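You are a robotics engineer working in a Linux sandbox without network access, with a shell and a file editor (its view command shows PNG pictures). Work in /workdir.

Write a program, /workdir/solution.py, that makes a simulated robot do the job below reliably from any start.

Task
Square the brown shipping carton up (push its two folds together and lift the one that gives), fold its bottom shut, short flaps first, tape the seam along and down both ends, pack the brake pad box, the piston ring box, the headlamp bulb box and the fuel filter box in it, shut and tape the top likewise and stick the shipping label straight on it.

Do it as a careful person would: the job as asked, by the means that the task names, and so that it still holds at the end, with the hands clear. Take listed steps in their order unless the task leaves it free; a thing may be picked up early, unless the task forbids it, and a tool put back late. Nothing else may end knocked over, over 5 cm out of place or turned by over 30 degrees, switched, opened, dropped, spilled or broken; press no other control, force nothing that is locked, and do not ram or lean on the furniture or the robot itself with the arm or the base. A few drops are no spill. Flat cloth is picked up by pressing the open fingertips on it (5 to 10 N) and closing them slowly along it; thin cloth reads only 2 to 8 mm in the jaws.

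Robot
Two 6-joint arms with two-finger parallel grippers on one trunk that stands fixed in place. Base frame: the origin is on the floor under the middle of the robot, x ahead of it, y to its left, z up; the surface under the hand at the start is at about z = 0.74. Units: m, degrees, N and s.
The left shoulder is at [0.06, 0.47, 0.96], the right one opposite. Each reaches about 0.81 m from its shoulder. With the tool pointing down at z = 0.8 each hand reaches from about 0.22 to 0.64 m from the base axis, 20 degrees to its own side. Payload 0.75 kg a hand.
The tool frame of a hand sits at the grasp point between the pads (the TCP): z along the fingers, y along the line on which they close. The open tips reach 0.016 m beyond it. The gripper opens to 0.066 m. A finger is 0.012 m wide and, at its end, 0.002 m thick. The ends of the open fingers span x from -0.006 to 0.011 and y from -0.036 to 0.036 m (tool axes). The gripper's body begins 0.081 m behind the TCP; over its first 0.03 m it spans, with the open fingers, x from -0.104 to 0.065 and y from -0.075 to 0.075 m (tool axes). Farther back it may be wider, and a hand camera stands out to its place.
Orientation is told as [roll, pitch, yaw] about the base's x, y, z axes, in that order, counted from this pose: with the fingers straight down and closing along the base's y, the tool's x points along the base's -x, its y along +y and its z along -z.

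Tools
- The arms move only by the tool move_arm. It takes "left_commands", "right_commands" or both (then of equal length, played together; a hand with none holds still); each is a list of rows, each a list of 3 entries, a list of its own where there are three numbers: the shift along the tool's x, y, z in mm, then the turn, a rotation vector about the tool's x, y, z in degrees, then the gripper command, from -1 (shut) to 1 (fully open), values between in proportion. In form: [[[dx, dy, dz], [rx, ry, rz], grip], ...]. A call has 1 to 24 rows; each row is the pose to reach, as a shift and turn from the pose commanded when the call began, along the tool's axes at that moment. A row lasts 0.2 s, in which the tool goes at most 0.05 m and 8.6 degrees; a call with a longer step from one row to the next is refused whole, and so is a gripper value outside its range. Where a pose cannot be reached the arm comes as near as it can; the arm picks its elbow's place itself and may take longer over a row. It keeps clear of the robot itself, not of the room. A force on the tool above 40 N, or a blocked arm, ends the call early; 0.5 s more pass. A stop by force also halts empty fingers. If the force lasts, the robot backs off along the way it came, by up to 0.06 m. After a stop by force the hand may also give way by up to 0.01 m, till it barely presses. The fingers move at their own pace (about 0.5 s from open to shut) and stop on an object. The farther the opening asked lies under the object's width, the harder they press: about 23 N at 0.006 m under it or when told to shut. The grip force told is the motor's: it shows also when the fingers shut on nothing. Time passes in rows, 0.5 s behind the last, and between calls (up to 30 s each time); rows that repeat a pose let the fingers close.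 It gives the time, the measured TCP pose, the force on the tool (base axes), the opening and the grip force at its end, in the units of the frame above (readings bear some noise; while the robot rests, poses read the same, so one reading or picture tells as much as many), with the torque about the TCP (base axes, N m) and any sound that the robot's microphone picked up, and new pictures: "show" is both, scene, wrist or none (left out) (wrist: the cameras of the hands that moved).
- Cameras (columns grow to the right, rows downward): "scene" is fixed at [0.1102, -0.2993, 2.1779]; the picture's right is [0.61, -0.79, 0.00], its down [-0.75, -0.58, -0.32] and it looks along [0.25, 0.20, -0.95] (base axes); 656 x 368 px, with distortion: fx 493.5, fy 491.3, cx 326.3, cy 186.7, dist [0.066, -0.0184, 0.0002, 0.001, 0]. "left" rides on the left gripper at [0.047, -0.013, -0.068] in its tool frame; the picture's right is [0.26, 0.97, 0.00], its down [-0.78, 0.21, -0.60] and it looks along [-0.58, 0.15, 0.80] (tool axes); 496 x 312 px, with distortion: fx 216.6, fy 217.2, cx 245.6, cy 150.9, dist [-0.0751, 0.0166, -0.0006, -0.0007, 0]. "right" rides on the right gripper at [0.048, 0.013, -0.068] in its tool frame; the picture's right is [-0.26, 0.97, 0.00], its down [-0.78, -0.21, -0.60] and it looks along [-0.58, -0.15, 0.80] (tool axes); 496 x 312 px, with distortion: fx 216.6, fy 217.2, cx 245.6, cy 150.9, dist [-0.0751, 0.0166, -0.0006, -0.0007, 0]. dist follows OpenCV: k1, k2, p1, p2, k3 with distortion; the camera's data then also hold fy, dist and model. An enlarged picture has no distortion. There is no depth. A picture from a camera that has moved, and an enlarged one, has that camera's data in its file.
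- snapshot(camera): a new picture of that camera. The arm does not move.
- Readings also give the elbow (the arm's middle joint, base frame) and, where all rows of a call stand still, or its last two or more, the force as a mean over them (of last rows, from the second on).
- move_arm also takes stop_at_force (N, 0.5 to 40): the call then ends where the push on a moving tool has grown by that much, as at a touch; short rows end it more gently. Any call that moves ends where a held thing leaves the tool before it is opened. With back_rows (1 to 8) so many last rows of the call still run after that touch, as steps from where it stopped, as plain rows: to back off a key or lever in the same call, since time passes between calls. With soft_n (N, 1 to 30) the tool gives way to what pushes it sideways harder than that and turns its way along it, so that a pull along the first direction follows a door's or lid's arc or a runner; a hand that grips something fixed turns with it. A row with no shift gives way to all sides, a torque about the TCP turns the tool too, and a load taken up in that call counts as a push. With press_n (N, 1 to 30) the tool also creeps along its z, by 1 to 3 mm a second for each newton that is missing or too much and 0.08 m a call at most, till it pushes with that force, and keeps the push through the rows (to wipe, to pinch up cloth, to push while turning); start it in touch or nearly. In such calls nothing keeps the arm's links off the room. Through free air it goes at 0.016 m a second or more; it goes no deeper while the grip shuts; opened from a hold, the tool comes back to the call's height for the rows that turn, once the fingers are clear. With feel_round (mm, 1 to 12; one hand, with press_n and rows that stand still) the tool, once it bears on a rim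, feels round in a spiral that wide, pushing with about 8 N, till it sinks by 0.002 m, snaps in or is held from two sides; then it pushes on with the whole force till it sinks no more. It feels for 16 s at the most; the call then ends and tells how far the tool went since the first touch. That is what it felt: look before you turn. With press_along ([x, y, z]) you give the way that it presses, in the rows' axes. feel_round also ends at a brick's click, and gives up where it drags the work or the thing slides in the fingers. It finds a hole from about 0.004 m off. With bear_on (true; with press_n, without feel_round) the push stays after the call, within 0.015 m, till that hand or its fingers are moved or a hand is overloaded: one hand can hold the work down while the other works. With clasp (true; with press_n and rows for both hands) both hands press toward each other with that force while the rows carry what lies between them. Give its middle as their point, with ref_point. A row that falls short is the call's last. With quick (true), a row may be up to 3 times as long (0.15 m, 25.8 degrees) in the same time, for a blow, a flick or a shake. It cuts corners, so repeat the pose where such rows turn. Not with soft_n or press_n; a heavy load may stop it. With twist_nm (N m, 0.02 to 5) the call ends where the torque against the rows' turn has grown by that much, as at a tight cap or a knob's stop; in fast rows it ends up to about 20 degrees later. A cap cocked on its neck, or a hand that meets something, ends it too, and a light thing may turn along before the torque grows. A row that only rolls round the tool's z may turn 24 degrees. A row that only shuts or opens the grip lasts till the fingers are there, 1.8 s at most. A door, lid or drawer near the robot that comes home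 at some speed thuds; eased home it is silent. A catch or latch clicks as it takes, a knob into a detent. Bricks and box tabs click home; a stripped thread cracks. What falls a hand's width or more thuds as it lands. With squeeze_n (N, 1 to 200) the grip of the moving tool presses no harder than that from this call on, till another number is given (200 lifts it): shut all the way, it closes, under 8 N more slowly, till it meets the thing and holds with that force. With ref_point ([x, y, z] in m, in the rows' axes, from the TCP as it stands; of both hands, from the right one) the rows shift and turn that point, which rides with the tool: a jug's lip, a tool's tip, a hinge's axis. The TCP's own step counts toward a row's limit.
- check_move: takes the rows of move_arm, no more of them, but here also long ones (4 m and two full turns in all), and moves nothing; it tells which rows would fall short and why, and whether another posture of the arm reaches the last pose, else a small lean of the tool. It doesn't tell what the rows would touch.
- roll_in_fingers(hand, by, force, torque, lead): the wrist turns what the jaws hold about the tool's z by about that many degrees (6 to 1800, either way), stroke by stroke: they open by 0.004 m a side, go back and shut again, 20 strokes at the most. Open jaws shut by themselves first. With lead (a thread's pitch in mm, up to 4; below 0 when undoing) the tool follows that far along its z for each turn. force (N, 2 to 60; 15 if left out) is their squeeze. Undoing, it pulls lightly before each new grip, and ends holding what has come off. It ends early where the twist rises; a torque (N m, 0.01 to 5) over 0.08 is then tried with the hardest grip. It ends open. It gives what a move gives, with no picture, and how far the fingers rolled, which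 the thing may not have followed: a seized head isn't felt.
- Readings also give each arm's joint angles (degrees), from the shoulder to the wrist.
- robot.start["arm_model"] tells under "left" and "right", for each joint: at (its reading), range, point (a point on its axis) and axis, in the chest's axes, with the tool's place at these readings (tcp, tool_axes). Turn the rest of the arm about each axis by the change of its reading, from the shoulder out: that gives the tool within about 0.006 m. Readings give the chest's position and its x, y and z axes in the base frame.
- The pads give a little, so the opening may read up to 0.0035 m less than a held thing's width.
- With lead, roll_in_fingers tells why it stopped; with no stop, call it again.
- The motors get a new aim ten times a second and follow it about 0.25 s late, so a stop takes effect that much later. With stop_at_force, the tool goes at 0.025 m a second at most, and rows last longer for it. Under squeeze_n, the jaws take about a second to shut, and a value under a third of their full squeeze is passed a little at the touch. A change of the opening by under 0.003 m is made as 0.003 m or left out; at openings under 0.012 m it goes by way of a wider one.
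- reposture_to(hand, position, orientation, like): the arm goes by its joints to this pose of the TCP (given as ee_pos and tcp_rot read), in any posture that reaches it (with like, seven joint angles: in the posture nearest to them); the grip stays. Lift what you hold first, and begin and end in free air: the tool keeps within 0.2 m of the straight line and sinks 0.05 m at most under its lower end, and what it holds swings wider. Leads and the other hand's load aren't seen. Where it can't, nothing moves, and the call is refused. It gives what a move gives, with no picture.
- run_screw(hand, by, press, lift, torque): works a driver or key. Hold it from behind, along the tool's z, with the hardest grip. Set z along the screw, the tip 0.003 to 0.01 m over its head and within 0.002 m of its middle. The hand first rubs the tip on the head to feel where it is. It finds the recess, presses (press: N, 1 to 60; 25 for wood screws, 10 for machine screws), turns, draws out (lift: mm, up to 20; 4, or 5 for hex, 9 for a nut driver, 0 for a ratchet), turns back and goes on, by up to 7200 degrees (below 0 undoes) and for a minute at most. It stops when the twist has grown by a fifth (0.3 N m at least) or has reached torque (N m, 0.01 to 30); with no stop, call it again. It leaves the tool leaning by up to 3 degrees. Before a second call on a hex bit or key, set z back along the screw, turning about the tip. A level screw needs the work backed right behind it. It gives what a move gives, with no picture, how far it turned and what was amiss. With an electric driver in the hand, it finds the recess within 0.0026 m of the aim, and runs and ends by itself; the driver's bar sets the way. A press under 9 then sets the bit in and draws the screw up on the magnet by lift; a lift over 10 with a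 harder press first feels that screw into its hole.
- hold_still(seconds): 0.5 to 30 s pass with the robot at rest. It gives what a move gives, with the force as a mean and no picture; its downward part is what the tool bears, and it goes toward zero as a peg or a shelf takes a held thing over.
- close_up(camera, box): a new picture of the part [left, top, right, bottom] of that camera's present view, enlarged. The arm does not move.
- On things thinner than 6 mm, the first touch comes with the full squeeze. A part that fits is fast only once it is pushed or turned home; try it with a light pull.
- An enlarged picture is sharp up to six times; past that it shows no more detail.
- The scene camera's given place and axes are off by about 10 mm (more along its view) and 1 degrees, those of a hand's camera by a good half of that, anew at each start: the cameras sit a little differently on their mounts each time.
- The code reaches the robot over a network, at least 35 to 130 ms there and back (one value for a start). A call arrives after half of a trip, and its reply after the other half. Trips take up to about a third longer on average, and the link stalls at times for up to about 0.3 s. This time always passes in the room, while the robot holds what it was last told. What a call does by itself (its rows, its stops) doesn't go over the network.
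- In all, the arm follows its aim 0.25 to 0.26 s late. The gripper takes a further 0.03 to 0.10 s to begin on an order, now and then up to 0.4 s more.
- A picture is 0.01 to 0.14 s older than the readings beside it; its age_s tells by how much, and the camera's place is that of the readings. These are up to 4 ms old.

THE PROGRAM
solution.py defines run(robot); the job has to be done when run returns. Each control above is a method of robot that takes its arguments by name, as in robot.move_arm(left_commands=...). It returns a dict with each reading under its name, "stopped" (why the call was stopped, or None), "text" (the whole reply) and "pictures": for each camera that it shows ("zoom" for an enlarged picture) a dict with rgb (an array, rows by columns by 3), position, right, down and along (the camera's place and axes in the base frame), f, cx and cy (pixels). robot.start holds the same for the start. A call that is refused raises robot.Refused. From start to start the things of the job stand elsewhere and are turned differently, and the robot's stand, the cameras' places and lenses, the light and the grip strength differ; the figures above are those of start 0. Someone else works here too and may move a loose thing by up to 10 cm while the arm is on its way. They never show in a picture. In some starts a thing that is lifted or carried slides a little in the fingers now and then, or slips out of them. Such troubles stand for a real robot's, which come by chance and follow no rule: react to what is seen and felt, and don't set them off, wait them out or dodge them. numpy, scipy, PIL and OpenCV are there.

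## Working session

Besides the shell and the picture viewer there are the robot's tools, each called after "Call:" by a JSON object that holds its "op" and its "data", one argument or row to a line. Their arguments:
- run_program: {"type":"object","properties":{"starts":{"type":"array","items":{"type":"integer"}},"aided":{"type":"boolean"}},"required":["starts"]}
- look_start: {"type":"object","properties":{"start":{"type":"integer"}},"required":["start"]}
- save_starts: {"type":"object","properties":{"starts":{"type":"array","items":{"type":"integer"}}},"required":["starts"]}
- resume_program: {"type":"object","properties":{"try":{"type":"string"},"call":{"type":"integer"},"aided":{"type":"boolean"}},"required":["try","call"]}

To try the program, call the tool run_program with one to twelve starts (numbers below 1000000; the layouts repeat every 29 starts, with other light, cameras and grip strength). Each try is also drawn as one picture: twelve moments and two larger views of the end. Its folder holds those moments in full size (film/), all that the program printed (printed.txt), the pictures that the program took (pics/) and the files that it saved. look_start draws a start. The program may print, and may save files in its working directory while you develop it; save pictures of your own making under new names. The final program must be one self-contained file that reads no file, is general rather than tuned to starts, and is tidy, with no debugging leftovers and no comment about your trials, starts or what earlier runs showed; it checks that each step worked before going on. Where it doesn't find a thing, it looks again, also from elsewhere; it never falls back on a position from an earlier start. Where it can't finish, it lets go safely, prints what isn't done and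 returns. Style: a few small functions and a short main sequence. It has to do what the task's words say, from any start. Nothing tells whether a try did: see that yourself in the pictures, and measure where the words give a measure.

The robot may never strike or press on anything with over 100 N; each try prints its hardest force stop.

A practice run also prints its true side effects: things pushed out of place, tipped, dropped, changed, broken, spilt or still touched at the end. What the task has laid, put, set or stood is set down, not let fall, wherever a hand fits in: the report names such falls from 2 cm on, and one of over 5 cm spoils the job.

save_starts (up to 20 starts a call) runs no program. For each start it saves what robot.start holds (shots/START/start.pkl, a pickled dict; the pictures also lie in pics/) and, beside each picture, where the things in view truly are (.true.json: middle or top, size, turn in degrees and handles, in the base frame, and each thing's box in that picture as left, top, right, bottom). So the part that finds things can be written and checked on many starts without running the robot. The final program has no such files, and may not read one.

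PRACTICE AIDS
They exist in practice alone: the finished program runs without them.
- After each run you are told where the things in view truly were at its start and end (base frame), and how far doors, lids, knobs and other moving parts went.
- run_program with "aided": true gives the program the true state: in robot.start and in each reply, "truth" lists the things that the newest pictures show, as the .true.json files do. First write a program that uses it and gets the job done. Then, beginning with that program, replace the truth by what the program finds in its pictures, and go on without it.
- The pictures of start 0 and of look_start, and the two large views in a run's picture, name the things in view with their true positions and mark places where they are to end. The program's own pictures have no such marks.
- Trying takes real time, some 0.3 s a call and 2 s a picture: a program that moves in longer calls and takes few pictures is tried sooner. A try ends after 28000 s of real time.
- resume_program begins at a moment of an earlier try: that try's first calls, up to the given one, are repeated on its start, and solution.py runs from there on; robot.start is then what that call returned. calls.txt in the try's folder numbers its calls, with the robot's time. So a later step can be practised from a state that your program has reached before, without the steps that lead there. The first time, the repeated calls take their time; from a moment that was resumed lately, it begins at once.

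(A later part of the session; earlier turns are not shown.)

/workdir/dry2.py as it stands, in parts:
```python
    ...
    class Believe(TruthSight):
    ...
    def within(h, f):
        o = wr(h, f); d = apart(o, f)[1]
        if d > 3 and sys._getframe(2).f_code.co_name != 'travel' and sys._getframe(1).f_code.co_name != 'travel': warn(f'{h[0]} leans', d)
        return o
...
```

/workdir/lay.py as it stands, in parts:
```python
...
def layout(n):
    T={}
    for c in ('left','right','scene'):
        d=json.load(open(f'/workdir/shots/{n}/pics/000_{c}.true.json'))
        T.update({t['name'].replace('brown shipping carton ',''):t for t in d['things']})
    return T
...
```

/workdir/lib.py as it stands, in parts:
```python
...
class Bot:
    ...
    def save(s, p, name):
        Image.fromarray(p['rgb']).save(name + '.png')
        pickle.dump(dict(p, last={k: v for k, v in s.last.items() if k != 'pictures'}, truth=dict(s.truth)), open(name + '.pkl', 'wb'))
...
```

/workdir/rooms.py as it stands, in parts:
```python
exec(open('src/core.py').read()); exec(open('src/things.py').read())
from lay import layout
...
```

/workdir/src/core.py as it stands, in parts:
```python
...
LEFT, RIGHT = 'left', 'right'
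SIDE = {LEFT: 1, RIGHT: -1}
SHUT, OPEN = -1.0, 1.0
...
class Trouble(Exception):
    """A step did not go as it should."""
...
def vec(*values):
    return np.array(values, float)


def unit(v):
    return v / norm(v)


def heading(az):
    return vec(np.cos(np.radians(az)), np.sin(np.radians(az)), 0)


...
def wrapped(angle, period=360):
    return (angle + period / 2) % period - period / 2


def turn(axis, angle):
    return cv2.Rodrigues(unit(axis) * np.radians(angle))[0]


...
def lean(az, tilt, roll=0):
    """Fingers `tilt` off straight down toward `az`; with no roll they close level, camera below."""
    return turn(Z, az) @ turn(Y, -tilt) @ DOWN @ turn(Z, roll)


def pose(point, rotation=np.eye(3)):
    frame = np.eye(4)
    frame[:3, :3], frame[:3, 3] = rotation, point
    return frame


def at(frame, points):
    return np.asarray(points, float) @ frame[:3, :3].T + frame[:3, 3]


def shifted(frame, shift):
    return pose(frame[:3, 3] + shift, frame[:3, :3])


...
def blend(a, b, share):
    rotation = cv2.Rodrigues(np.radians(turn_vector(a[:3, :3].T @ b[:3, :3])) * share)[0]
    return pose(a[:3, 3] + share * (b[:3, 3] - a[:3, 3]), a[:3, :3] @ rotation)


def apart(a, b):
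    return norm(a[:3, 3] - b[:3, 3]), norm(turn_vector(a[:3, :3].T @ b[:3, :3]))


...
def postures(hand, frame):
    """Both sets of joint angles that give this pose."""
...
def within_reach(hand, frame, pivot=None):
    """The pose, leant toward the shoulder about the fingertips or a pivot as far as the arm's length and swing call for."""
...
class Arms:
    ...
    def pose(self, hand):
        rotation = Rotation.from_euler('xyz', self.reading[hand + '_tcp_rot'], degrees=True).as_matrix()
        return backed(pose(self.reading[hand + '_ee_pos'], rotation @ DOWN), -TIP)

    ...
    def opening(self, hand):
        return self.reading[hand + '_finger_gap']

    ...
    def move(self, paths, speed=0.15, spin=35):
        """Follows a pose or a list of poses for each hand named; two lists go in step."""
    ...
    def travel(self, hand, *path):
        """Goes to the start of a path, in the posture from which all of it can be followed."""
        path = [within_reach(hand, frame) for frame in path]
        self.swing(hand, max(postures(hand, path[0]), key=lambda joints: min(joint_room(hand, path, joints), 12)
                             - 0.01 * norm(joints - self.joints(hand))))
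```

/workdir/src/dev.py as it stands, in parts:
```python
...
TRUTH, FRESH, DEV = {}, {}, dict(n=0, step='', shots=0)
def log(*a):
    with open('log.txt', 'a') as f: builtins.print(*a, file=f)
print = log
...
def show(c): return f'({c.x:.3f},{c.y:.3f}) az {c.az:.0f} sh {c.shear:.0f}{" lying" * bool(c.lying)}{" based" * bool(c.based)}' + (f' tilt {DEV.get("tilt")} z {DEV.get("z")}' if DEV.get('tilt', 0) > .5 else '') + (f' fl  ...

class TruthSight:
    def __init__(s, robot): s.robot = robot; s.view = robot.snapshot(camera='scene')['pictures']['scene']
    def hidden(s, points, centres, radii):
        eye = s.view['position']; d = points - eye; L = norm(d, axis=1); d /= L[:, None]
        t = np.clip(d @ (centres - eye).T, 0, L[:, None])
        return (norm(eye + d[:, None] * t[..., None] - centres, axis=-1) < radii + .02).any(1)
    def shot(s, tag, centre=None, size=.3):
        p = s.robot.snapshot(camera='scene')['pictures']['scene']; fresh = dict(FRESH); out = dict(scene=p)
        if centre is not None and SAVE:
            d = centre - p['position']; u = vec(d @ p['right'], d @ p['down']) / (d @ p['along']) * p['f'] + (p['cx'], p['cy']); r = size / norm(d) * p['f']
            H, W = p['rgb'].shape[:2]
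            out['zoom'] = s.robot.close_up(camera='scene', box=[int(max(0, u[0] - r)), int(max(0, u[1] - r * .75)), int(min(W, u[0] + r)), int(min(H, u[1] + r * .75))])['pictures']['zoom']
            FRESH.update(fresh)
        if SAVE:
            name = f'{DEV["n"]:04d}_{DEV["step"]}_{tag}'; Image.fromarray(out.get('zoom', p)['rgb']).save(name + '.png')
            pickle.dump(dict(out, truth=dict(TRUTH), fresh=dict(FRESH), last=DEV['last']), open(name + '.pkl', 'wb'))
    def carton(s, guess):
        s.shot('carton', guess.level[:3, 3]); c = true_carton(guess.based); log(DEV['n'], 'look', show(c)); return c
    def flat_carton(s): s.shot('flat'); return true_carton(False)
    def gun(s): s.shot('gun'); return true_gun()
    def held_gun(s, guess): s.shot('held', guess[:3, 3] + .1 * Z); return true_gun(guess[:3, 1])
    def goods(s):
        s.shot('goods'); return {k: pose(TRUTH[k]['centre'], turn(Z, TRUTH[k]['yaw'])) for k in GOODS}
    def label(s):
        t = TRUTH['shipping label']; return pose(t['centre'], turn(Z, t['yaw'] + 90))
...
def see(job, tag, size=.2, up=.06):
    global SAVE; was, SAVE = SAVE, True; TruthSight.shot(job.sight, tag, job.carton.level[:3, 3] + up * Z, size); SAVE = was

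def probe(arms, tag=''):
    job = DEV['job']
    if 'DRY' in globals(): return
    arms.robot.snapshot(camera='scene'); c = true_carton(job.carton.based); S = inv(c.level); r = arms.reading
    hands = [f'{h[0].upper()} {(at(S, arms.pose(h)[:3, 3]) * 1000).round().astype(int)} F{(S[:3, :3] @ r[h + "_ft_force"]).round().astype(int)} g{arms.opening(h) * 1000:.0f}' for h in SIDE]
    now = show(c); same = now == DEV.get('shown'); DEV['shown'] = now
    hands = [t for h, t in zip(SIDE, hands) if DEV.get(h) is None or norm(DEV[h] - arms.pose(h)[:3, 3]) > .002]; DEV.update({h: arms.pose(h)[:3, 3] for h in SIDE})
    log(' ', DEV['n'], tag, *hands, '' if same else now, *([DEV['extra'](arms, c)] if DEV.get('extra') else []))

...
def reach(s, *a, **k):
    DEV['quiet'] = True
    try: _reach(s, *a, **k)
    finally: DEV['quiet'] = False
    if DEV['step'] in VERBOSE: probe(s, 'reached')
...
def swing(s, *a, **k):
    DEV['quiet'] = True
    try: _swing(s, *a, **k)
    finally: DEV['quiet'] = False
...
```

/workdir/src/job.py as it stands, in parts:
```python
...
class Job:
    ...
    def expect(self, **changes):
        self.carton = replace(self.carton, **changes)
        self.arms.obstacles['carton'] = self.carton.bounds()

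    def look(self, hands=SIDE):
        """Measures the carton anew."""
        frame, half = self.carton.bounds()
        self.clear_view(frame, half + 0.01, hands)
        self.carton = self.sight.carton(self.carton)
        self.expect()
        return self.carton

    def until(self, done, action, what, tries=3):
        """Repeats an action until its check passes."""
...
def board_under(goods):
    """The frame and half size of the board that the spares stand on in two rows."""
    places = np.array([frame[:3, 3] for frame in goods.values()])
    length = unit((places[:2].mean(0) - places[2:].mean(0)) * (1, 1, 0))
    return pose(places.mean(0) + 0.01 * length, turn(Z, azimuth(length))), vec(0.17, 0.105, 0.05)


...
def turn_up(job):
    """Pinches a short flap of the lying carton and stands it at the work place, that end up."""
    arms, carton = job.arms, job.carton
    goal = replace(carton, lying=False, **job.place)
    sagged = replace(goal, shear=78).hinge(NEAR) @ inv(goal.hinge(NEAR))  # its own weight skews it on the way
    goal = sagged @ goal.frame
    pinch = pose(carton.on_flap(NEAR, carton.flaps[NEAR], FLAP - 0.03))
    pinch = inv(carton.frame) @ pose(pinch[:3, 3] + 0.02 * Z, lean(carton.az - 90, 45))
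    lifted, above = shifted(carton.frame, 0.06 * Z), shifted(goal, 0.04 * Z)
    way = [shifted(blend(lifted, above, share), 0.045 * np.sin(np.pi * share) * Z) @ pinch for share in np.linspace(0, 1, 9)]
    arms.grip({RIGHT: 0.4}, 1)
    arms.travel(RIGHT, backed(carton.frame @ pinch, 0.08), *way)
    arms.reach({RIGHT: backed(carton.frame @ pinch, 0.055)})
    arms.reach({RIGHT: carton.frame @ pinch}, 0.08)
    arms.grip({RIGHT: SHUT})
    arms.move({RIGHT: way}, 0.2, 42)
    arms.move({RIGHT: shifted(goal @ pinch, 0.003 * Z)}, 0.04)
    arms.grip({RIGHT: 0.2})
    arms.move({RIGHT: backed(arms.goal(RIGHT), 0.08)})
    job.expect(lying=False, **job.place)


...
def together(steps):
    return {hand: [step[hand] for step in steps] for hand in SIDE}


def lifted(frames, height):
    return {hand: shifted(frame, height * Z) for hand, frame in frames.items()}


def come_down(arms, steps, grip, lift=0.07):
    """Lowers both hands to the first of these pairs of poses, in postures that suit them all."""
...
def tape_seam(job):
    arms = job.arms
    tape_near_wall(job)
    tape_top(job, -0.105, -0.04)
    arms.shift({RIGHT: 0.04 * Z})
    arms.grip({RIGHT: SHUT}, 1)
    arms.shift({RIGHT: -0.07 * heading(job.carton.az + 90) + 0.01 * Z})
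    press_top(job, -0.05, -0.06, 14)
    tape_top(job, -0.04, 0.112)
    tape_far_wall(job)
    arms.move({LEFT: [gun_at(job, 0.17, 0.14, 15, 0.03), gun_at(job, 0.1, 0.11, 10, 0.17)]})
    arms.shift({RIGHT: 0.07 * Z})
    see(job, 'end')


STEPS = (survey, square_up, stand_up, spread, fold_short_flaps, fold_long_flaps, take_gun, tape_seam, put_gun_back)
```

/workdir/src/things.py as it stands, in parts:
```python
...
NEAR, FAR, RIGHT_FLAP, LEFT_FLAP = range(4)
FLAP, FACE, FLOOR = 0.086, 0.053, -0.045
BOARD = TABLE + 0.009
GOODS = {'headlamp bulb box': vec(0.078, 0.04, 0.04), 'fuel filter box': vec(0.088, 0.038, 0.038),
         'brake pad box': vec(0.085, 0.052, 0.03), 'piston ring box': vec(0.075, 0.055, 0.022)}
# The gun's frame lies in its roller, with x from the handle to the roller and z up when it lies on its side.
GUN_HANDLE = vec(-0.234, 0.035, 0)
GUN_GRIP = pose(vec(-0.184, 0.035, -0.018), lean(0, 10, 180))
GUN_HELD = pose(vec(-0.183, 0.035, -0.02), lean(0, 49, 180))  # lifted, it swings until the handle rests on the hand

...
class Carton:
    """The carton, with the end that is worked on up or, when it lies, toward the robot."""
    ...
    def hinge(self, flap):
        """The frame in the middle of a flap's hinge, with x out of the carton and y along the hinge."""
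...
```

```bash
cd /workdir; cat e19.py; echo ------; cat e15.py; echo -----; cat e16.py; echo ----; cat dry2.py dryhooks.py
```

```text
def run(robot):
    b = begin(robot); b.mem['C']=standing(V(.411,.084,.876),42); b.mem['end']='t'
    b.move(left=shifted(b.cmd['left'],Z*.06),show='scene'); C=carton_truth(b); c=C[:3,3]; az=azim(C[:3,0])
    def clasp(c,az,roll,out):
        F=standing(c,az,1)@pose(V(0,0,0),rot(X,roll))
        return {h:F@tip(V(s*(.124+out),0,0),lean(90+90*s,42)) for h,s in SIDE.items()}
    b.hand(left=1,right=1,rest=1)
    P=clasp(c+Z*.09,az,-20,.04)
    for h in HANDS: b.jump(h,P[h],like=ik(h,P[h])[0])
    b.go(**clasp(c,az,-45,.02),v=.1); b.snap('scene'); rep(b,'ready')
    b.move(**clasp(c,az,-45,-.016),v=.05,show='scene'); rep(b,'clasp')
    e=V(.45,.02,.829)
    L=[clasp(c+(e-c)*u+Z*h,az+(90-az)*u,-45+90*u,-.016) for u,h in ((0,.02),(.12,.035),(.25,.05),(.37,.06),(.5,.06),(.62,.06),(.75,.055),(.87,.04),(1,.025),(1,.002))]
    for k in (slice(0,2),slice(2,5),slice(5,9),slice(9,10)):
        b.move(**paths(L[k]),v=.08,w=25,show='scene'); rep(b,'tip')
    b.see(e,.25,'a')
    b.move(**clasp(e,90,45,.03),v=.06); b.move(**clasp(e+Z*.1,90,0,.06),show='scene'); rep(b,'off')
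    b.mem['C']=pose(e,np.column_stack([Y,-Z,-X])); C=carton_truth(b); log(C)
    def pinch(C,back=0): return C@pose(V(-.122,-.01*np.sign(up),.133-.02+back),aim(V(0,-.8*np.sign(up),-1),x=-Y*np.sign(up)))
    up=C[2,1]
    b.hand(right=.2,rest=1)
    T=shifted(pinch(C,.06),V(0,-.02,.06)); b.jump('right',T,like=ik('right',T)[0])
    b.go(right=pinch(C,.05)); b.go(right=pinch(C),v=.08); b.hand(right=-1); rep(b,'pinched',b.gap('right'))
    U=shifted(C,Z*.05); E=standing(V(.40,-.02,.793+.04),85,1); b.mem['C']=shifted(E,-Z*.04)
    b.move(right=pinch(U),v=.08)
    b.move(right=[pinch(shifted(blend(U,E,s),Z*.035*np.sin(s*np.pi))) for s in np.linspace(0,1,9)[1:]],w=30,show='scene'); rep(b,'turned',b.q('right'))
    b.move(right=pinch(shifted(E,-Z*.034)),v=.04,show='scene'); rep(b,'down')
    b.hand(right=0); b.move(right=pinch(shifted(E,-Z*.034),.05),show='scene'); rep(b,'off')
    b.see(E[:3,3],.25,'b')
    b.dump()
------
def run(robot):
    b = begin(robot); L=V(.498,.522,.824); R=lean(0,68,90)
    def lr(t):
        log(b.n,t,tips(b,'left'),b.F('left'),b.gap('left'),{k:v for k,v in b.fresh.get('shipping label',{}).items() if k!='name'})
    b.move(left=shifted(b.cmd['left'],Z*.12),grip=dict(left=.3)); T=tip(V(.46,.522,.92),R); b.jump('left',T,like=ik('left',T,V(0,0,0,0,-50,-90))[0]); log(b.q('left'))
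    b.go(left=tip(L-X*.02+Z*.004,R),v=.06); b.snap('left','a'); lr('before')
    b.go(left=tip(L+X*.016-Z*.004,R),v=.05); b.snap('left','b'); lr('in')
    b.hand(left=-1,rest=4); b.snap('left','c'); lr('shut')
    for k in range(3):
        b.move(left=shifted(b.cmd['left'],V(-.01,0,.02)),v=.04,show='wrist'); lr('up')
    b.snap('left','d'); b.see(L,.12,'e')
    b.move(left=shifted(b.cmd['left'],V(-.04,0,.08)),v=.06,show='wrist'); lr('up')
    b.snap('left','f')
    b.dump()
-----
def run(robot):
    b = begin(robot); c=V(.408,.082,.929); az=42; a=heading(az); n=np.cross(Z,a); R=lean(az,68,90); S=standing(c,az,1)
    def lr(t):
        l=b.fresh.get('shipping label')
        log(b.n,t,at(inv(S),tips(b,'left')),b.F('left'),l and (at(inv(S),l['centre']),l['yaw'],l['tilt'],l['foot_top_z']),carton_truth(b)[:3,3])
    b.move(right=shifted(b.cmd['right'],V(0,-.12,.03)))
    b.move(left=[shifted(b.cmd['left'],Z*.1),tip(V(.45,.3,1.06),lean(20,68,90)),tip(c-a*.03+Z*.09,R)],show='scene'); lr('over')
    b.see(c,.15,'a')
    for s,z in ((-.03,.055),(-.042,.035),(-.048,.018),(-.05,.004)):
        b.go(left=tip(c+a*s+Z*z,R),v=.04); b.snap('scene'); lr(z)
    b.see(c,.15,'b')
    b.hand(left=-.7); b.snap('scene'); lr('open')
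    for k in range(3):
        b.move(left=shifted(b.cmd['left'],-a*.012+Z*.002),v=.04,show='scene'); lr('back')
    b.see(c,.15,'c')
    b.move(left=shifted(b.cmd['left'],-a*.01+Z*.05),v=.04,show='scene'); lr('back')
    b.see(c,.15,'d')
    b.dump()
----
"""Kinematic dry run of solution.py on layouts: dry2.py [layouts]. Reports reach, joint limits, leans forced by reach, near collisions."""
import sys, os, pickle, numpy as np
sys.path.insert(0, '/workdir'); from lay import layout
src = open('/workdir/solution.py').read(); os.makedirs('/tmp/dry', exist_ok=True); os.chdir('/tmp/dry')
def one(n):
    g = {'__name__': 'builtins', 'DRY': True}; exec(src, g); g.pop('STATE', None); globals().update({k: v for k, v in g.items() if not k.startswith('__') and k not in ('print', 'run')})
    s0 = pickle.load(open(f'/workdir/shots/{n}/start.pkl', 'rb')); T = layout(n); W = {}
    lab = T['shipping label']; L = pose(vec(*lab['centre']), turn(Z, lab['yaw'] + 90)); H = pose(vec(*at(L, (-.155, -.164, 0))[:2], .778), L[:3, :3])
    a, b = np.array(T['left wall']['pivot']), np.array(T['back wall']['pivot']); m = a + (b - a) / .24 * .035
    things = {'stand': (pose(vec(-.1, 0, .74)), vec(.26, .6, .093)), 'table': (pose(vec(.6, 0, .7)), vec(.4, 1, .03)), 'feeder': (shifted(L, vec(.012, 0, -.04)), vec(.045, .045, .036)), 'leaflet': (pose(vec(H[0, 3] + .45, m[1], .8)), vec(.06, .22, .2)),
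              'gun': (H @ pose(vec(.13, .026, 0)), vec(.054, .054, .029)), 'handle': (H @ pose(vec(.1, -.005, 0)), vec(.15, .03, .02))}
    for k in GOODS:
        if k in T: things[k[:6]] = (pose(T[k]['centre'], turn(Z, T[k]['yaw'])), GOODS[k] / 2)
    def warn(kind, v):
        os.environ.get("V") and __import__("builtins").print(DEV["n"], kind, round(v), Fake.me.q); k = (DEV["step"], kind); W[k] = max(W.get(k, -1e9), v)
    class Fake:
        class Refused(Exception): pass
        def __init__(s):
            s.q = {h: np.delete(s0[h + '_joint angles'], 2) for h in SIDE}; s.T = {h: joint_frames(h, s.q[h])[2] for h in SIDE}; s.t = 0; s.start = s.reply(); Fake.me = s
        def reply(s):
            r = dict(stopped=None, text='', time_s=round(s.t), pictures=dict(s0['pictures']))
            for h in SIDE:
                r[h + '_ee_pos'] = backed(s.T[h], TIP)[:3, 3] - SAG * Z; r[h + '_tcp_rot'] = Rotation.from_matrix(s.T[h][:3, :3] @ DOWN).as_euler('xyz', degrees=True)
                r[h + '_ft_force'] = r[h + '_torque'] = [0, 0, 0]; r[h + '_finger_gap'] = .004; r[h + '_joint angles'] = np.insert(s.q[h], 2, 0)
            return r
        def check(s, h, q):
            over = np.maximum(q - HIGHEST, LOWEST - q)
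            if over.max() > -2: warn(f'{h[0]} limit q{over.argmax()}', over.max())
            c, r = arm_balls(h, q); keep = np.ones(len(r), bool); keep[[14, 17]] = False; c = c - SAG * Z
            for k, box in things.items():
                if k in DEV.get('ignore', ()): continue
                d = (box_distance(c, *box) - r)[keep].min()
                if d < .005: warn(f'{h[0]} hits {k}', -d * 1000)
            o = LEFT if h == RIGHT else RIGHT; c2, r2 = arm_balls(o, s.q[o]); d = (norm(c[:, None] - c2, axis=-1) - r2 - r[:, None])[keep][:, keep].min()
            if d < .005: warn('arms touch', -d * 1000)
        def move_arm(s, **k):
            P = {h: [backed(backed(s.T[h], TIP) @ pose(np.array(r[0]) / 1000, Rotation.from_rotvec(r[1], degrees=True).as_matrix()), -TIP) for r in k[h + '_commands']] for h in SIDE if h + '_commands' in k}
            n = len(next(iter(P.values())))
            for i in range(n):
                for h in P:
                    d = apart(backed(s.T[h], TIP), backed(P[h][i], TIP))
                    if d[0] > .05 or d[1] > 8.6: warn('row too long', d[1])
                    q = following(h, P[h][i], s.q[h]); j = np.abs(q - s.q[h]).max()
                    if j > 30: warn(f'{h[0]} jump', j)
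                    s.q[h], s.T[h] = q, P[h][i]
                for h in P: s.check(h, s.q[h])
            s.t += .2 * n + .5
            return s.reply()
        def reposture_to(s, hand, position, orientation, like):
            q = np.delete(like, 2)
            for u in np.linspace(s.q[hand], q, 8): s.check(hand, u)
            s.t += 1 + np.abs(q - s.q[hand]).max() / 50; s.q[hand] = q; s.T[hand] = joint_frames(hand, q)[2]
            return s.reply()
        def __getattr__(s, n): return lambda **k: s.reply()
    class Believe(TruthSight):
        def shot(s, *a, **k): pass
        def carton(s, guess): return guess
        def flat_carton(s): return Carton(m[0], m[1], azimuth(a - b), 2, True)
        def gun(s): return H @ pose(-GUN_HANDLE)
        def label(s): return L
    if os.path.exists('/workdir/dryhooks.py'): exec(open('/workdir/dryhooks.py').read(), dict(globals(), **locals()))
    wr = g['within_reach']
    def within(h, f):
        o = wr(h, f); d = apart(o, f)[1]
        if d > 3 and sys._getframe(2).f_code.co_name != 'travel' and sys._getframe(1).f_code.co_name != 'travel': warn(f'{h[0]} leans', d)
        return o
    out = []
    g.update(Sight=Believe, within_reach=within, log=lambda *a: out.append(' '.join(map(str, a))), print=lambda *a: out.append('PRINT ' + ' '.join(map(str, a))))
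    g['pickle'] = type('P', (), dict(dump=staticmethod(lambda *a: None)))
    g['run'](Fake()); job = DEV['job']
    print(n, {k: round(float(v), 3) for k, v in job.place.items()}, out[-1][3:], *[l for l in out if not l.startswith('==')][:3])
    steps = {}
    for (st, kind), v in W.items(): steps.setdefault(st, []).append(f'{kind} {v:.0f}')
    if steps: print('    ', ' | '.join(f'{st}: ' + ', '.join(v) for st, v in steps.items()))
import sys as _s; _s.modules.setdefault('builtins', __builtins__)
for n in map(int, sys.argv[1:] or range(29)): one(n)
Believe.goods = lambda s: {k: pose(T[k]['centre'], turn(Z, T[k]['yaw'])) if k in T else pose(vec(.45, -.4, .76)) for k in GOODS}
Believe.held_gun = lambda s, guess: guess
g['squeeze_open'] = lambda job, *a: job.expect(shear=90, y=job.carton.y - .02)
```

```bash
cd /workdir; python3 - <<'E'
from lay import layout
import numpy as np
for n in (0,17):
    T=layout(n)
    for k,v in T.items():
        if 'box' in k or 'label' in k or 'gun' in k: print(k,{a:b for a,b in v.items() if a!='name'})
for n in range(29):
    T=layout(n); print(n,[ (np.round(T[k]['centre'][:2],2).tolist(), round(T[k]['yaw'])) for k in ('brake pad box','fuel filter box') if k in T], end='; ')
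E
cat lay.py; ls runs/086_start17; ls runs/086_start17/film
```

```text
brake pad box {'centre': [0.385, -0.308, 0.764], 'size': [0.085, 0.052, 0.03], 'yaw': -11.0, 'tilt': 0, 'foot_top_z': [0.749, 0.779], 'box': [378, 263, 414, 298]}
piston ring box {'centre': [0.372, -0.407, 0.76], 'size': [0.075, 0.055, 0.022], 'yaw': -4.0, 'tilt': 0, 'foot_top_z': [0.749, 0.771], 'box': [405, 290, 439, 324]}
headlamp bulb box {'centre': [0.534, -0.327, 0.769], 'size': [0.078, 0.04, 0.04], 'yaw': -6.0, 'tilt': 0, 'foot_top_z': [0.749, 0.789], 'box': [417, 229, 448, 259]}
fuel filter box {'centre': [0.521, -0.426, 0.768], 'size': [0.088, 0.038, 0.038], 'yaw': -9.0, 'tilt': 0, 'foot_top_z': [0.749, 0.787], 'box': [441, 253, 476, 285]}
shipping label {'centre': [0.555, 0.522, 0.824], 'size': [0.076, 0.114, 0.0], 'yaw': -90.0, 'tilt': 0, 'foot_top_z': [0.823, 0.825], 'box': [195, 51, 237, 89]}
red tape gun {'centre': [0.494, 0.375, 0.778], 'size': [0.307, 0.125, 0.058], 'yaw': 0.0, 'tilt': 0, 'foot_top_z': [0.749, 0.807], 'handles': [[0.4, 0.358, 0.778]], 'box': [228, 86, 287, 130]}
brake pad box {'centre': [0.406, -0.43, 0.764], 'size': [0.085, 0.052, 0.03], 'yaw': 56.0, 'tilt': 0, 'foot_top_z': [0.749, 0.779], 'box': [418, 216, 455, 252]}
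piston ring box {'centre': [0.492, -0.48, 0.76], 'size': [0.075, 0.055, 0.022], 'yaw': 63.0, 'tilt': 0, 'foot_top_z': [0.749, 0.771], 'box': [445, 195, 480, 229]}
headlamp bulb box {'centre': [0.481, -0.3, 0.769], 'size': [0.078, 0.04, 0.04], 'yaw': 61.0, 'tilt': 0, 'foot_top_z': [0.749, 0.789], 'box': [385, 177, 417, 209]}
fuel filter box {'centre': [0.568, -0.35, 0.768], 'size': [0.088, 0.038, 0.038], 'yaw': 58.0, 'tilt': 0, 'foot_top_z': [0.749, 0.787], 'box': [411, 155, 444, 189]}
shipping label {'centre': [0.539, 0.524, 0.824], 'size': [0.076, 0.114, 0.0], 'yaw': -90.0, 'tilt': 0, 'foot_top_z': [0.823, 0.825], 'box': [115, 51, 158, 94]}
0 [([0.38, -0.31], -11), ([0.52, -0.43], -9)]; 1 [([0.54, -0.3], -94), ([0.44, -0.46], -92)]; 2 [([0.52, -0.46], 172), ([0.37, -0.35], 174)]; 3 [([0.44, -0.42], -17), ([0.56, -0.56], -15)]; 4 [([0.56, -0.4], -174), ([0.4, -0.33], -172)]; 5 [([0.37, -0.49], 89), ([0.46, -0.34], 91)]; 6 [([0.52, -0.56], 98), ([0.58, -0.4], 100)]; 7 [([0.4, -0.37], -7), ([0.55, -0.47], -5)]; 8 [([0.63, -0.4], -176), ([0.46, -0.32], -174)]; 9 [([0.64, -0.42], -156), ([0.46, -0.4], -154)]; 10 [([0.42, -0.37], -95), ([0.32, -0.52], -93)]; 11 [([0.66, -0.36], -178), ([0.5, -0.28], -176)]; 12 [([0.52, -0.42], 167), ([0.39, -0.3], 169)]; 13 [([0.39, -0.59], 86), ([0.49, -0.44], 88)]; 14 [([0.34, -0.42], 15), ([0.51, -0.47], 17)]; 15 [([0.45, -0.46], -91), ([0.36, -0.62], -89)]; 16 [([0.45, -0.42], 99), ([0.52, -0.25], 101)]; 17 [([0.41, -0.43], 56), ([0.57, -0.35], 58)]; 18 [([0.54, -0.56], 148), ([0.45, -0.4], 150)]; 19 [([0.67, -0.48], -172), ([0.5, -0.42], -170)]; 20 [([0.4, -0.3], -4), ([0.56, -0.4], -2)]; 21 [([0.42, -0.45], -9), ([0.56, -0.56], -7)]; 22 [([0.32, -0.38], 86), ([0.42, -0.23], 88)]; 23 [([0.35, -0.22], -3), ([0.5, -0.32], -1)]; 24 [([0.67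, -0.55], 174), ([0.52, -0.44], 176)]; 25 [([0.45, -0.35], -9), ([0.6, -0.46], -7)]; 26 [([0.36, -0.5], 25), ([0.54, -0.51], 27)]; 27 [([0.51, -0.2], -38), ([0.58, -0.37], -36)]; 28 [([0.44, -0.27], 13), ([0.62, -0.32], 15)]; import json,numpy as np
def layout(n):
    T={}
    for c in ('left','right','scene'):
        d=json.load(open(f'/workdir/shots/{n}/pics/000_{c}.true.json'))
        T.update({t['name'].replace('brown shipping carton ',''):t for t in d['things']})
    return T
if __name__=='__main__':
  for n in range(29):
    T=layout(n)
    f=lambda k,key='centre': np.round(np.ravel(T[k][key])[:2],3).tolist() if k in T else None
    y=lambda k:T.get(k,{}).get('yaw')
    try:
        a=np.array(T['left wall']['pivot']);b=np.array(T['back wall']['pivot'])
        c=(a+(b-a)/.24*.035)[:2].round(3),round(np.degrees(np.arctan2(*(a-b)[1::-1])))
    except KeyError: c=(None,None)
    print(n,'mid',*c,'gun',f('red tape gun','handles'),y('red tape gun'),'sp',f('spares board'),y('spares board'), 'lab',f('shipping label'), y('shipping label'))
0271_tape_seam_end.pkl
0271_tape_seam_end.png
0284_wall_views_top.pkl
0284_wall_views_top.png
calls.txt
far.png
film
film.png
log.txt
pics
printed.txt
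solution.py
state.pkl
00_255s.png
01_258s.png
02_266s.png
03_272s.png
04_278s.png
05_286s.png
06_294s.png
07_300s.png
08_308s.png
09_314s.png
10_319s.png
11_343s.png
```

```bash
cd /workdir; ls v | head -100; grep -l leaf e*.py; python3 -c "
from PIL import Image
Image.open('runs/086_start17/far.png').crop((320,20,496,230)).resize((880,1050),Image.LANCZOS).save('v/a.png')"
```

```text
a.png
layouts.txt
m.png
m0.png
m1.png
m2.png
s0.png
s1.png
s2.png
s3.png
w0.png
w1.png
w2.png
w3.png
```

View /workdir/start0/pics/000_scene.png

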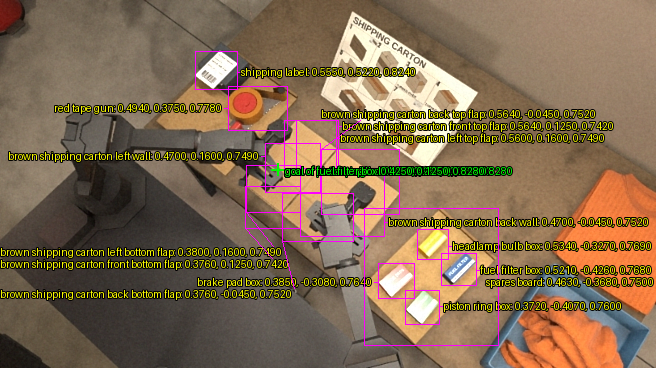

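```bash
cd /workdir; python3 - <<'E'
import re
p='src/things.py'; s=open(p).read()
s=s.replace("""GOODS = {'headlamp bulb box': vec(0.078, 0.04, 0.04), 'fuel filter box': vec(0.088, 0.038, 0.038),
         'brake pad box': vec(0.085, 0.052, 0.03), 'piston ring box': vec(0.075, 0.055, 0.022)}""",
"""BRAKE, RING, BULB, FILTER = 'brake pad box', 'piston ring box', 'headlamp bulb box', 'fuel filter box'
GOODS = {BRAKE: vec(0.085, 0.052, 0.03), RING: vec(0.075, 0.055, 0.022),
         BULB: vec(0.078, 0.04, 0.04), FILTER: vec(0.088, 0.038, 0.038)}""")
s=s.replace("GUN_HELD = pose(vec(-0.183, 0.035, -0.02), lean(0, 49, 180))","GUN_HELD = pose(vec(-0.191, 0.042, -0.018), lean(0, 44, 180))")
open(p,'w').write(s)
p='src/job.py'; s=open(p).read()
s=s.replace("length = unit((places[:2].mean(0) - places[2:].mean(0)) * (1, 1, 0))","length = unit((places[2:].mean(0) - places[:2].mean(0)) * (1, 1, 0))")
s=s.replace("sagged = replace(goal, shear=78).hinge(NEAR) @ inv(goal.hinge(NEAR))  # its own weight skews it on the way",
 "sagged = replace(goal, shear=90 if goal.based else 78).hinge(NEAR) @ inv(goal.hinge(NEAR))  # its weight skews an open tube")
s=s.replace("    see(job, 'end')\n","")
new='''def lay_down(job):
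    """Clasps the taped carton by its end walls and lays it down with its open end toward the robot."""
    arms, carton = job.arms, job.carton
    goal = Carton(0.44, at(job.gun_home, GUN_HANDLE)[1] - 0.31, 90, lying=True, based=True)
    first, last = carton.frame, goal.level @ pose(0 * Z, turn(X, 90))

    def hands(frame, gap):
        return {hand: frame @ pose((side * (0.124 + gap), 0.03, 0), turn(X, -55) @ lean(90 + 90 * side, 42))
                for hand, side in SIDE.items()}

    way = [shifted(blend(first, last, share), (0.02 + 0.04 * np.sin(np.pi * share)) * Z) for share in np.linspace(0, 1, 9)]
    steps = [hands(first, 0.025)] + [hands(frame, -0.016) for frame in (first, *way, shifted(last, 0.004 * Z))]
    come_down(arms, steps, OPEN, 0.09)
    arms.move(steps[1], 0.05)
    arms.move(together(steps[2:]), 0.08, 25)
    arms.move(together([hands(last, 0.025), lifted(hands(last, 0.04), 0.14)]), 0.08)
    job.carton = goal
    job.expect()


def tip_over(job):
    job.until(lambda: job.look().lying, lambda: lay_down(job), 'tip the carton over')


def berth(job, name):
    """Where a box is to stand: three lengthwise in a row and the last across them, clear of the short flaps' swing."""
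    across, up, az = {BRAKE: (-0.04, 0, 0), RING: (0.04, 0, 0), BULB: (0, 0, 0), FILTER: (0, GOODS[BULB][2], 90)}[name]
    return job.carton.frame @ pose(vec(0, across, FLOOR + up + GOODS[name][2] / 2), turn(Z, az))


def placing(job, name):
    """The hand's pose at a box's berth, leant off the flaps and toward the shoulder, and its hold on the box."""
    box = berth(job, name)
    across = at(inv(job.carton.frame), box[:3, 3])[1]
    top = (GOODS[name][2] / 2 - 0.017) * Z
    if name == FILTER:
        hold = pose(top, lean(0, 0))
        return within_reach(RIGHT, box @ pose(0 * Z, turn(Z, 180)) @ hold), hold
    hold = pose(top, lean(0, 15))
    return within_reach(RIGHT, box @ pose(abs(across) / 6 * Z, turn(X, 350 * across)) @ hold), hold


def pick(job, name, hold, destination):
    arms, box = job.arms, job.sight.box(name)
    grips = [box @ pose(0 * Z, turn(Z, az)) @ hold for az in (0, 180)]
    goal = postures(RIGHT, destination)[0]
    grip = min(grips, key=lambda grip: 20 * apart(grip, within_reach(RIGHT, shifted(grip, 0.05 * Z)))[1]
               + norm(postures(RIGHT, grip)[0] - goal))
    arms.grip({RIGHT: OPEN}, 1)
    arms.travel(RIGHT, shifted(grip, 0.09 * Z), grip)
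    arms.reach({RIGHT: shifted(grip, 0.04 * Z)})
    arms.reach({RIGHT: grip}, 0.06)
    arms.grip({RIGHT: SHUT}, 5)
    arms.move({RIGHT: shifted(grip, 0.1 * Z)})
    if abs(arms.opening(RIGHT) - GOODS[name][1]) > 0.007:
        raise Trouble(f'the fingers missed the {name}')


def opened(width):
    return width / 0.033 - 1


def put_in(job, name):
    arms, (frame, hold) = job.arms, placing(job, name)
    above = shifted(frame, 0.012 * heading(job.carton.az) + (0.985 - frame[2, 3]) * Z)
    pick(job, name, hold, above)
    arms.travel(RIGHT, above, frame)
    arms.reach({RIGHT: [blend(above, frame, 0.7), shifted(frame, 0.015 * Z)]}, 0.1)
    arms.move({RIGHT: shifted(frame, -0.003 * Z)}, 0.04)
    arms.grip({RIGHT: min(OPEN, opened(GOODS[name][1] + 0.014))})
    arms.move({RIGHT: [shifted(frame, 0.03 * Z), above]})


def part_boxes(job):
    """Opens the fingers between the two flat boxes, which slides them to the walls."""
    arms, frame = job.arms, job.carton.frame @ pose((FLOOR + 0.008) * Z, lean(0, 15))
    above = shifted(frame, 0.012 * heading(job.carton.az) + 0.2 * Z)
    arms.grip({RIGHT: SHUT}, 1)
    arms.travel(RIGHT, above, frame)
    arms.reach({RIGHT: [blend(above, frame, 0.7), shifted(frame, 0.03 * Z)]}, 0.1)
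    arms.reach({RIGHT: frame}, 0.05)
    for width in (0.02, 0.035, 0.048, 0.02):
        arms.grip({RIGHT: opened(width)}, 1)
    arms.move({RIGHT: [shifted(frame, 0.03 * Z), above]})


def pack(job):
    for name in GOODS:
        if name == BULB:
            job.look()
            part_boxes(job)
        job.look()
        put_in(job, name)
    job.look()


STEPS = (survey, square_up, stand_up, spread, fold_short_flaps, fold_long_flaps, take_gun, tape_seam, put_gun_back,
         tip_over, stand_up, spread, pack, fold_short_flaps, fold_long_flaps, take_gun, tape_seam, put_gun_back)
'''
s=s[:s.index('STEPS = (')]+new
open(p,'w').write(s)
p='src/dev.py'; s=open(p).read()
s=s.replace("""    def label(s):
        t = TRUTH""","""    def box(s, k):
        s.shot('box'); return pose(TRUTH[k]['centre'], turn(Z, TRUTH[k]['yaw']))
    def label(s):
        t = TRUTH""")
s=s.replace("log(DEV['n'], 'look', show(c)); return c","log(DEV['n'], 'look', show(c), inside(c)); return c")
s=s.replace("class TruthSight:","""def inside(c):
    out = []
    for k in GOODS:
        if k in TRUTH and c.based:
            p = at(inv(c.frame), TRUTH[k]['centre'])
            if abs(p[0]) < .15 and abs(p[1]) < .12: out.append(f'{k.split()[-2]}{"" if k in FRESH else "?"} {(p * 1000).round().astype(int)} y{wrapped(TRUTH[k]["yaw"] - c.az, 180):.0f}' + (f' t{TRUTH[k]["tilt"]}' if TRUTH[k]['tilt'] else ''))
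    return ' '.join(out)

class TruthSight:""")
s=s.replace("'' if same else now, *(","'' if same else now, inside(c) if DEV['step'] == 'pack' else '', *(")
open(p,'w').write(s)
E
cat >> dryhooks.py <<'E'
Believe.box = lambda s, k: Believe.goods(s)[k]
E
./b.py; python3 dry2.py 2>&1 | cut -c1-420
```

```text
0 {'x': 0.39, 'y': 0.023, 'az': 41.437} end call 64 t 128 Traceback (most recent call last):
  File "<string>", line 1094, in run
  File "<string>", line 759, in take_gun
  File "<string>", line 753, in gun_way
  File "<string>", line 746, in gun_at
TypeError: one.<locals>.within() takes 2 positional arguments but 3 were given

     fold_short_flaps: l leans 12
1 {'x': 0.39, 'y': 0.023, 'az': 41.456} end call 56 t 111 Traceback (most recent call last):
  File "<string>", line 1094, in run
  File "<string>", line 759, in take_gun
  File "<string>", line 753, in gun_way
  File "<string>", line 746, in gun_at
TypeError: one.<locals>.within() takes 2 positional arguments but 3 were given

     fold_short_flaps: l leans 12
2 {'x': 0.39, 'y': 0.023, 'az': 41.457} end call 61 t 125 Traceback (most recent call last):
  File "<string>", line 1094, in run
  File "<string>", line 759, in take_gun
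  File "<string>", line 753, in gun_way
  File "<string>", line 746, in gun_at
TypeError: one.<locals>.within() takes 2 positional arguments but 3 were given

     square_up: l leans 11 | fold_short_flaps: l leans 12
3 {'x': 0.39, 'y': 0.02, 'az': 41.224} end call 55 t 107 Traceback (most recent call last):
  File "<string>", line 1094, in run
  File "<string>", line 759, in take_gun
  File "<string>", line 753, in gun_way
  File "<string>", line 746, in gun_at
TypeError: one.<locals>.within() takes 2 positional arguments but 3 were given

     fold_short_flaps: l leans 13
4 {'x': 0.39, 'y': 0.023, 'az': 41.437} end call 61 t 121 Traceback (most recent call last):
  File "<string>", line 1094, in run
  File "<string>", line 759, in take_gun
  File "<string>", line 753, in gun_way
  File "<string>", line 746, in gun_at
TypeError: one.<locals>.within() takes 2 positional arguments but 3 were given

     fold_short_flaps: l leans 12
5 {'x': 0.39, 'y': 0.023, 'az': 41.444} end call 62 t 135 Traceback (most recent call last):
  File "<string>", line 1094, in run
  File "<string>", line 759, in take_gun
  File "<string>", line 753, in gun_way
  File "<string>", line 746, in gun_at
TypeError: one.<locals>.within() takes 2 positional arguments but 3 were given

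     fold_short_flaps: l leans 12
6 {'x': 0.388, 'y': 0.025, 'az': 41.39} end call 56 t 108 Traceback (most recent call last):
  File "<string>", line 1094, in run
  File "<string>", line 759, in take_gun
  File "<string>", line 753, in gun_way
  File "<string>", line 746, in gun_at
TypeError: one.<locals>.within() takes 2 positional arguments but 3 were given

     fold_short_flaps: l leans 11
7 {'x': 0.386, 'y': 0.012, 'az': 40.452} end call 64 t 129 Traceback (most recent call last):
  File "<string>", line 1094, in run
  File "<string>", line 759, in take_gun
  File "<string>", line 753, in gun_way
  File "<string>", line 746, in gun_at
TypeError: one.<locals>.within() takes 2 positional arguments but 3 were given

     square_up: l leans 11 | fold_short_flaps: l leans 13
8 {'x': 0.415, 'y': 0.043, 'az': 44.735} end call 55 t 106 Traceback (most recent call last):
  File "<string>", line 1094, in run
  File "<string>", line 759, in take_gun
  File "<string>", line 753, in gun_way
  File "<string>", line 746, in gun_at
TypeError: one.<locals>.within() takes 2 positional arguments but 3 were given

     fold_short_flaps: l leans 12 | fold_long_flaps: r leans 9
9 {'x': 0.39, 'y': 0.023, 'az': 41.457} end call 63 t 124 Traceback (most recent call last):
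  File "<string>", line 1094, in run
  File "<string>", line 759, in take_gun
  File "<string>", line 753, in gun_way
  File "<string>", line 746, in gun_at
TypeError: one.<locals>.within() takes 2 positional arguments but 3 were given

     fold_short_flaps: l leans 12
10 {'x': 0.39, 'y': 0.015, 'az': 40.923} end call 63 t 123 Traceback (most recent call last):
  File "<string>", line 1094, in run
  File "<string>", line 759, in take_gun
  File "<string>", line 753, in gun_way
  File "<string>", line 746, in gun_at
TypeError: one.<locals>.within() takes 2 positional arguments but 3 were given

     fold_short_flaps: l leans 14
11 {'x': 0.39, 'y': 0.043, 'az': 42.698} end call 61 t 124 Traceback (most recent call last):
  File "<string>", line 1094, in run
  File "<string>", line 759, in take_gun
  File "<string>", line 753, in gun_way
  File "<string>", line 746, in gun_at
TypeError: one.<locals>.within() takes 2 positional arguments but 3 were given

     fold_short_flaps: l leans 8 | fold_long_flaps: r leans 3
12 {'x': 0.39, 'y': 0.025, 'az': 41.529} end call 63 t 125 Traceback (most recent call last):
  File "<string>", line 1094, in run
  File "<string>", line 759, in take_gun
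  File "<string>", line 753, in gun_way
  File "<string>", line 746, in gun_at
TypeError: one.<locals>.within() takes 2 positional arguments but 3 were given

     fold_short_flaps: l leans 12
13 {'x': 0.39, 'y': -0.026, 'az': 38.637} end call 55 t 108 Traceback (most recent call last):
  File "<string>", line 1094, in run
  File "<string>", line 759, in take_gun
  File "<string>", line 753, in gun_way
  File "<string>", line 746, in gun_at
TypeError: one.<locals>.within() takes 2 positional arguments but 3 were given

     fold_short_flaps: l leans 21
14 {'x': 0.39, 'y': 0.012, 'az': 40.78} end call 55 t 111 Traceback (most recent call last):
  File "<string>", line 1094, in run
  File "<string>", line 759, in take_gun
  File "<string>", line 753, in gun_way
  File "<string>", line 746, in gun_at
TypeError: one.<locals>.within() takes 2 positional arguments but 3 were given

     fold_short_flaps: l leans 14
15 {'x': 0.39, 'y': -0.039, 'az': 37.962} end call 66 t 152 Traceback (most recent call last):
  File "<string>", line 1094, in run
  File "<string>", line 759, in take_gun
  File "<string>", line 753, in gun_way
  File "<string>", line 746, in gun_at
TypeError: one.<locals>.within() takes 2 positional arguments but 3 were given

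     survey: l leans 5 | square_up: l leans 11 | stand_up: l leans 3 | fold_short_flaps: l leans 24
16 {'x': 0.391, 'y': 0.024, 'az': 41.541} end call 62 t 121 Traceback (most recent call last):
  File "<string>", line 1094, in run
  File "<string>", line 759, in take_gun
  File "<string>", line 753, in gun_way
  File "<string>", line 746, in gun_at
TypeError: one.<locals>.within() takes 2 positional arguments but 3 were given

     fold_short_flaps: l leans 12
17 {'x': 0.389, 'y': 0.025, 'az': 41.476} end call 64 t 124 Traceback (most recent call last):
  File "<string>", line 1094, in run
  File "<string>", line 759, in take_gun
  File "<string>", line 753, in gun_way
  File "<string>", line 746, in gun_at
TypeError: one.<locals>.within() takes 2 positional arguments but 3 were given

     fold_short_flaps: l leans 11
18 {'x': 0.39, 'y': 0.009, 'az': 40.568} end call 64 t 127 Traceback (most recent call last):
  File "<string>", line 1094, in run
  File "<string>", line 759, in take_gun
  File "<string>", line 753, in gun_way
  File "<string>", line 746, in gun_at
TypeError: one.<locals>.within() takes 2 positional arguments but 3 were given

     square_up: l leans 7 | fold_short_flaps: l leans 15
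19 {'x': 0.39, 'y': 0.023, 'az': 41.437} end call 62 t 125 Traceback (most recent call last):
  File "<string>", line 1094, in run
  File "<string>", line 759, in take_gun
  File "<string>", line 753, in gun_way
  File "<string>", line 746, in gun_at
TypeError: one.<locals>.within() takes 2 positional arguments but 3 were given

     square_up: l leans 9 | fold_short_flaps: l leans 12
20 {'x': 0.39, 'y': 0.023, 'az': 41.437} end call 55 t 105 Traceback (most recent call last):
  File "<string>", line 1094, in run
  File "<string>", line 759, in take_gun
  File "<string>", line 753, in gun_way
  File "<string>", line 746, in gun_at
TypeError: one.<locals>.within() takes 2 positional arguments but 3 were given

     fold_short_flaps: l leans 12
21 {'x': 0.39, 'y': 0.025, 'az': 41.56} end call 56 t 109 Traceback (most recent call last):
  File "<string>", line 1094, in run
  File "<string>", line 759, in take_gun
  File "<string>", line 753, in gun_way
  File "<string>", line 746, in gun_at
TypeError: one.<locals>.within() takes 2 positional arguments but 3 were given

     fold_short_flaps: l leans 12
22 {'x': 0.39, 'y': 0.047, 'az': 42.942} end call 55 t 105 Traceback (most recent call last):
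  File "<string>", line 1094, in run
  File "<string>", line 759, in take_gun
  File "<string>", line 753, in gun_way
  File "<string>", line 746, in gun_at
TypeError: one.<locals>.within() takes 2 positional arguments but 3 were given

     fold_short_flaps: l leans 7 | fold_long_flaps: r leans 4
23 {'x': 0.39, 'y': 0.028, 'az': 41.745} end call 62 t 121 Traceback (most recent call last):
  File "<string>", line 1094, in run
  File "<string>", line 759, in take_gun
  File "<string>", line 753, in gun_way
  File "<string>", line 746, in gun_at
TypeError: one.<locals>.within() takes 2 positional arguments but 3 were given

     fold_short_flaps: l leans 11
24 {'x': 0.39, 'y': 0.023, 'az': 41.437} end call 62 t 124 Traceback (most recent call last):
  File "<string>", line 1094, in run
  File "<string>", line 759, in take_gun
  File "<string>", line 753, in gun_way
  File "<string>", line 746, in gun_at
TypeError: one.<locals>.within() takes 2 positional arguments but 3 were given

     square_up: l leans 9 | fold_short_flaps: l leans 12
25 {'x': 0.43, 'y': 0.005, 'az': 43.477} end call 61 t 123 Traceback (most recent call last):
  File "<string>", line 1094, in run
  File "<string>", line 759, in take_gun
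  File "<string>", line 753, in gun_way
  File "<string>", line 746, in gun_at
TypeError: one.<locals>.within() takes 2 positional arguments but 3 were given

     square_up: l leans 16 | fold_short_flaps: l leans 21 | fold_long_flaps: r leans 5
26 {'x': 0.39, 'y': 0.003, 'az': 40.253} end call 64 t 125 Traceback (most recent call last):
  File "<string>", line 1094, in run
  File "<string>", line 759, in take_gun
  File "<string>", line 753, in gun_way
  File "<string>", line 746, in gun_at
TypeError: one.<locals>.within() takes 2 positional arguments but 3 were given

     square_up: l leans 19 | stand_up: r jump 38, l leans 3 | fold_short_flaps: l leans 16
27 {'x': 0.435, 'y': 0.063, 'az': 47.657} end call 62 t 124 Traceback (most recent call last):
  File "<string>", line 1094, in run
  File "<string>", line 759, in take_gun
  File "<string>", line 753, in gun_way
  File "<string>", line 746, in gun_at
TypeError: one.<locals>.within() takes 2 positional arguments but 3 were given

     spread: r leans 10 | fold_short_flaps: l leans 11, r leans 3 | fold_long_flaps: r leans 19
28 {'x': 0.421, 'y': 0.051, 'az': 45.78} end call 62 t 127 Traceback (most recent call last):
  File "<string>", line 1094, in run
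  File "<string>", line 759, in take_gun
  File "<string>", line 753, in gun_way
  File "<string>", line 746, in gun_at
TypeError: one.<locals>.within() takes 2 positional arguments but 3 were given

     spread: r leans 5 | fold_short_flaps: l leans 11 | fold_long_flaps: r leans 13
```

```bash
cd /workdir; python3 - <<'E'
s=open('dry2.py').read()
s=s.replace("def within(h, f):\n        o = wr(h, f);","def within(h, f, *a):\n        o = wr(h, f, *a);")
s=s.replace("sys._getframe(1).f_code.co_name != 'travel'","sys._getframe(1).f_code.co_name not in ('travel', '<lambda>')")
s=s.replace("text='', time_s","text='heard: rip', time_s").replace("r[h + '_finger_gap'] = .004","r[h + '_finger_gap'] = DEV.get('gap', .004)")
a=s.index("    print(n, {k: round"); b=s.index("import sys as _s")
s=s[:a]+"""    bad = [l[-200:] for l in out if not l.startswith('==')][:2]
    if bad: ERR.setdefault(bad[0], []).append(n)
    TIMES.append(out[-1])
    for k, v in W.items(): ALL.setdefault(k, []).append((round(v), n))
ALL, ERR, TIMES = {}, {}, []
"""+s[b:]
s+="""print(TIMES[0])
for e, ns in list(ERR.items())[:3]: print('ERR', ns, e)
for (st, kind), v in ALL.items():
    v.sort(reverse=True); print(f'{st}: {kind} x{len(v)}:', ' '.join(f'{a}@{n}' for a, n in v[:4]))
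"""
s=s.replace("if not k.startswith('__') and k not in ('print', 'run')","if not k.startswith('__') and k not in ('print', 'run', 'ALL', 'ERR', 'TIMES')")
open('dry2.py','w').write(s)
E
cat > dryhooks.py <<'E'
Believe.goods = lambda s: {k: pose(T[k]['centre'], turn(Z, T[k]['yaw'])) if k in T else pose(vec(.45, -.4, .76)) for k in GOODS}
Believe.held_gun = lambda s, guess: guess
def _box(s, k, *a):
    DEV['gap'] = GOODS[k][1]; DEV.setdefault('ignore', set()).add(k[:6]); return Believe.goods(s)[k]
Believe.box = _box
g['squeeze_open'] = lambda job, *a: job.expect(shear=90, y=job.carton.y - .02)
E
time python3 dry2.py 2>&1 | cut -c1-300
```

```text
== end call 274 t 550
fold_short_flaps: l leans x29: 24@15 21@25 21@13 16@26
take_gun: l hits handle x29: 4@28 4@27 4@26 4@25
tape_seam: l leans x29: 12@15 10@25 10@13 8@26
put_gun_back: l hits handle x29: 0@28 0@27 0@26 0@25
spread: l jump x29: 85@26 85@18 85@14 84@28
spread: l limit q5 x29: 52@22 52@11 50@28 50@23
pack: r leans x29: 16@27 15@25 15@24 15@23
square_up: l leans x8: 19@26 16@25 11@15 11@7
fold_long_flaps: r leans x6: 19@27 13@28 9@8 5@25
take_gun: l leans x3: 6@15 5@13 4@25
put_gun_back: l leans x3: 6@15 5@13 4@25
survey: l leans x1: 5@15
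stand_up: l leans x2: 3@26 3@15
pack: r limit q5 x3: 5@28 2@21 2@19
stand_up: r jump x1: 38@26
spread: r leans x2: 10@27 5@28
fold_short_flaps: r leans x1: 3@27
tape_seam: r leans x2: 3@28 3@27
take_gun: l limit q5 x1: 1@28
put_gun_back: l limit q5 x1: 1@28
tip_over: l limit q5 x1: 0@28
real	3m22.525s
user	3m22.200s
sys	0m0.191s
```

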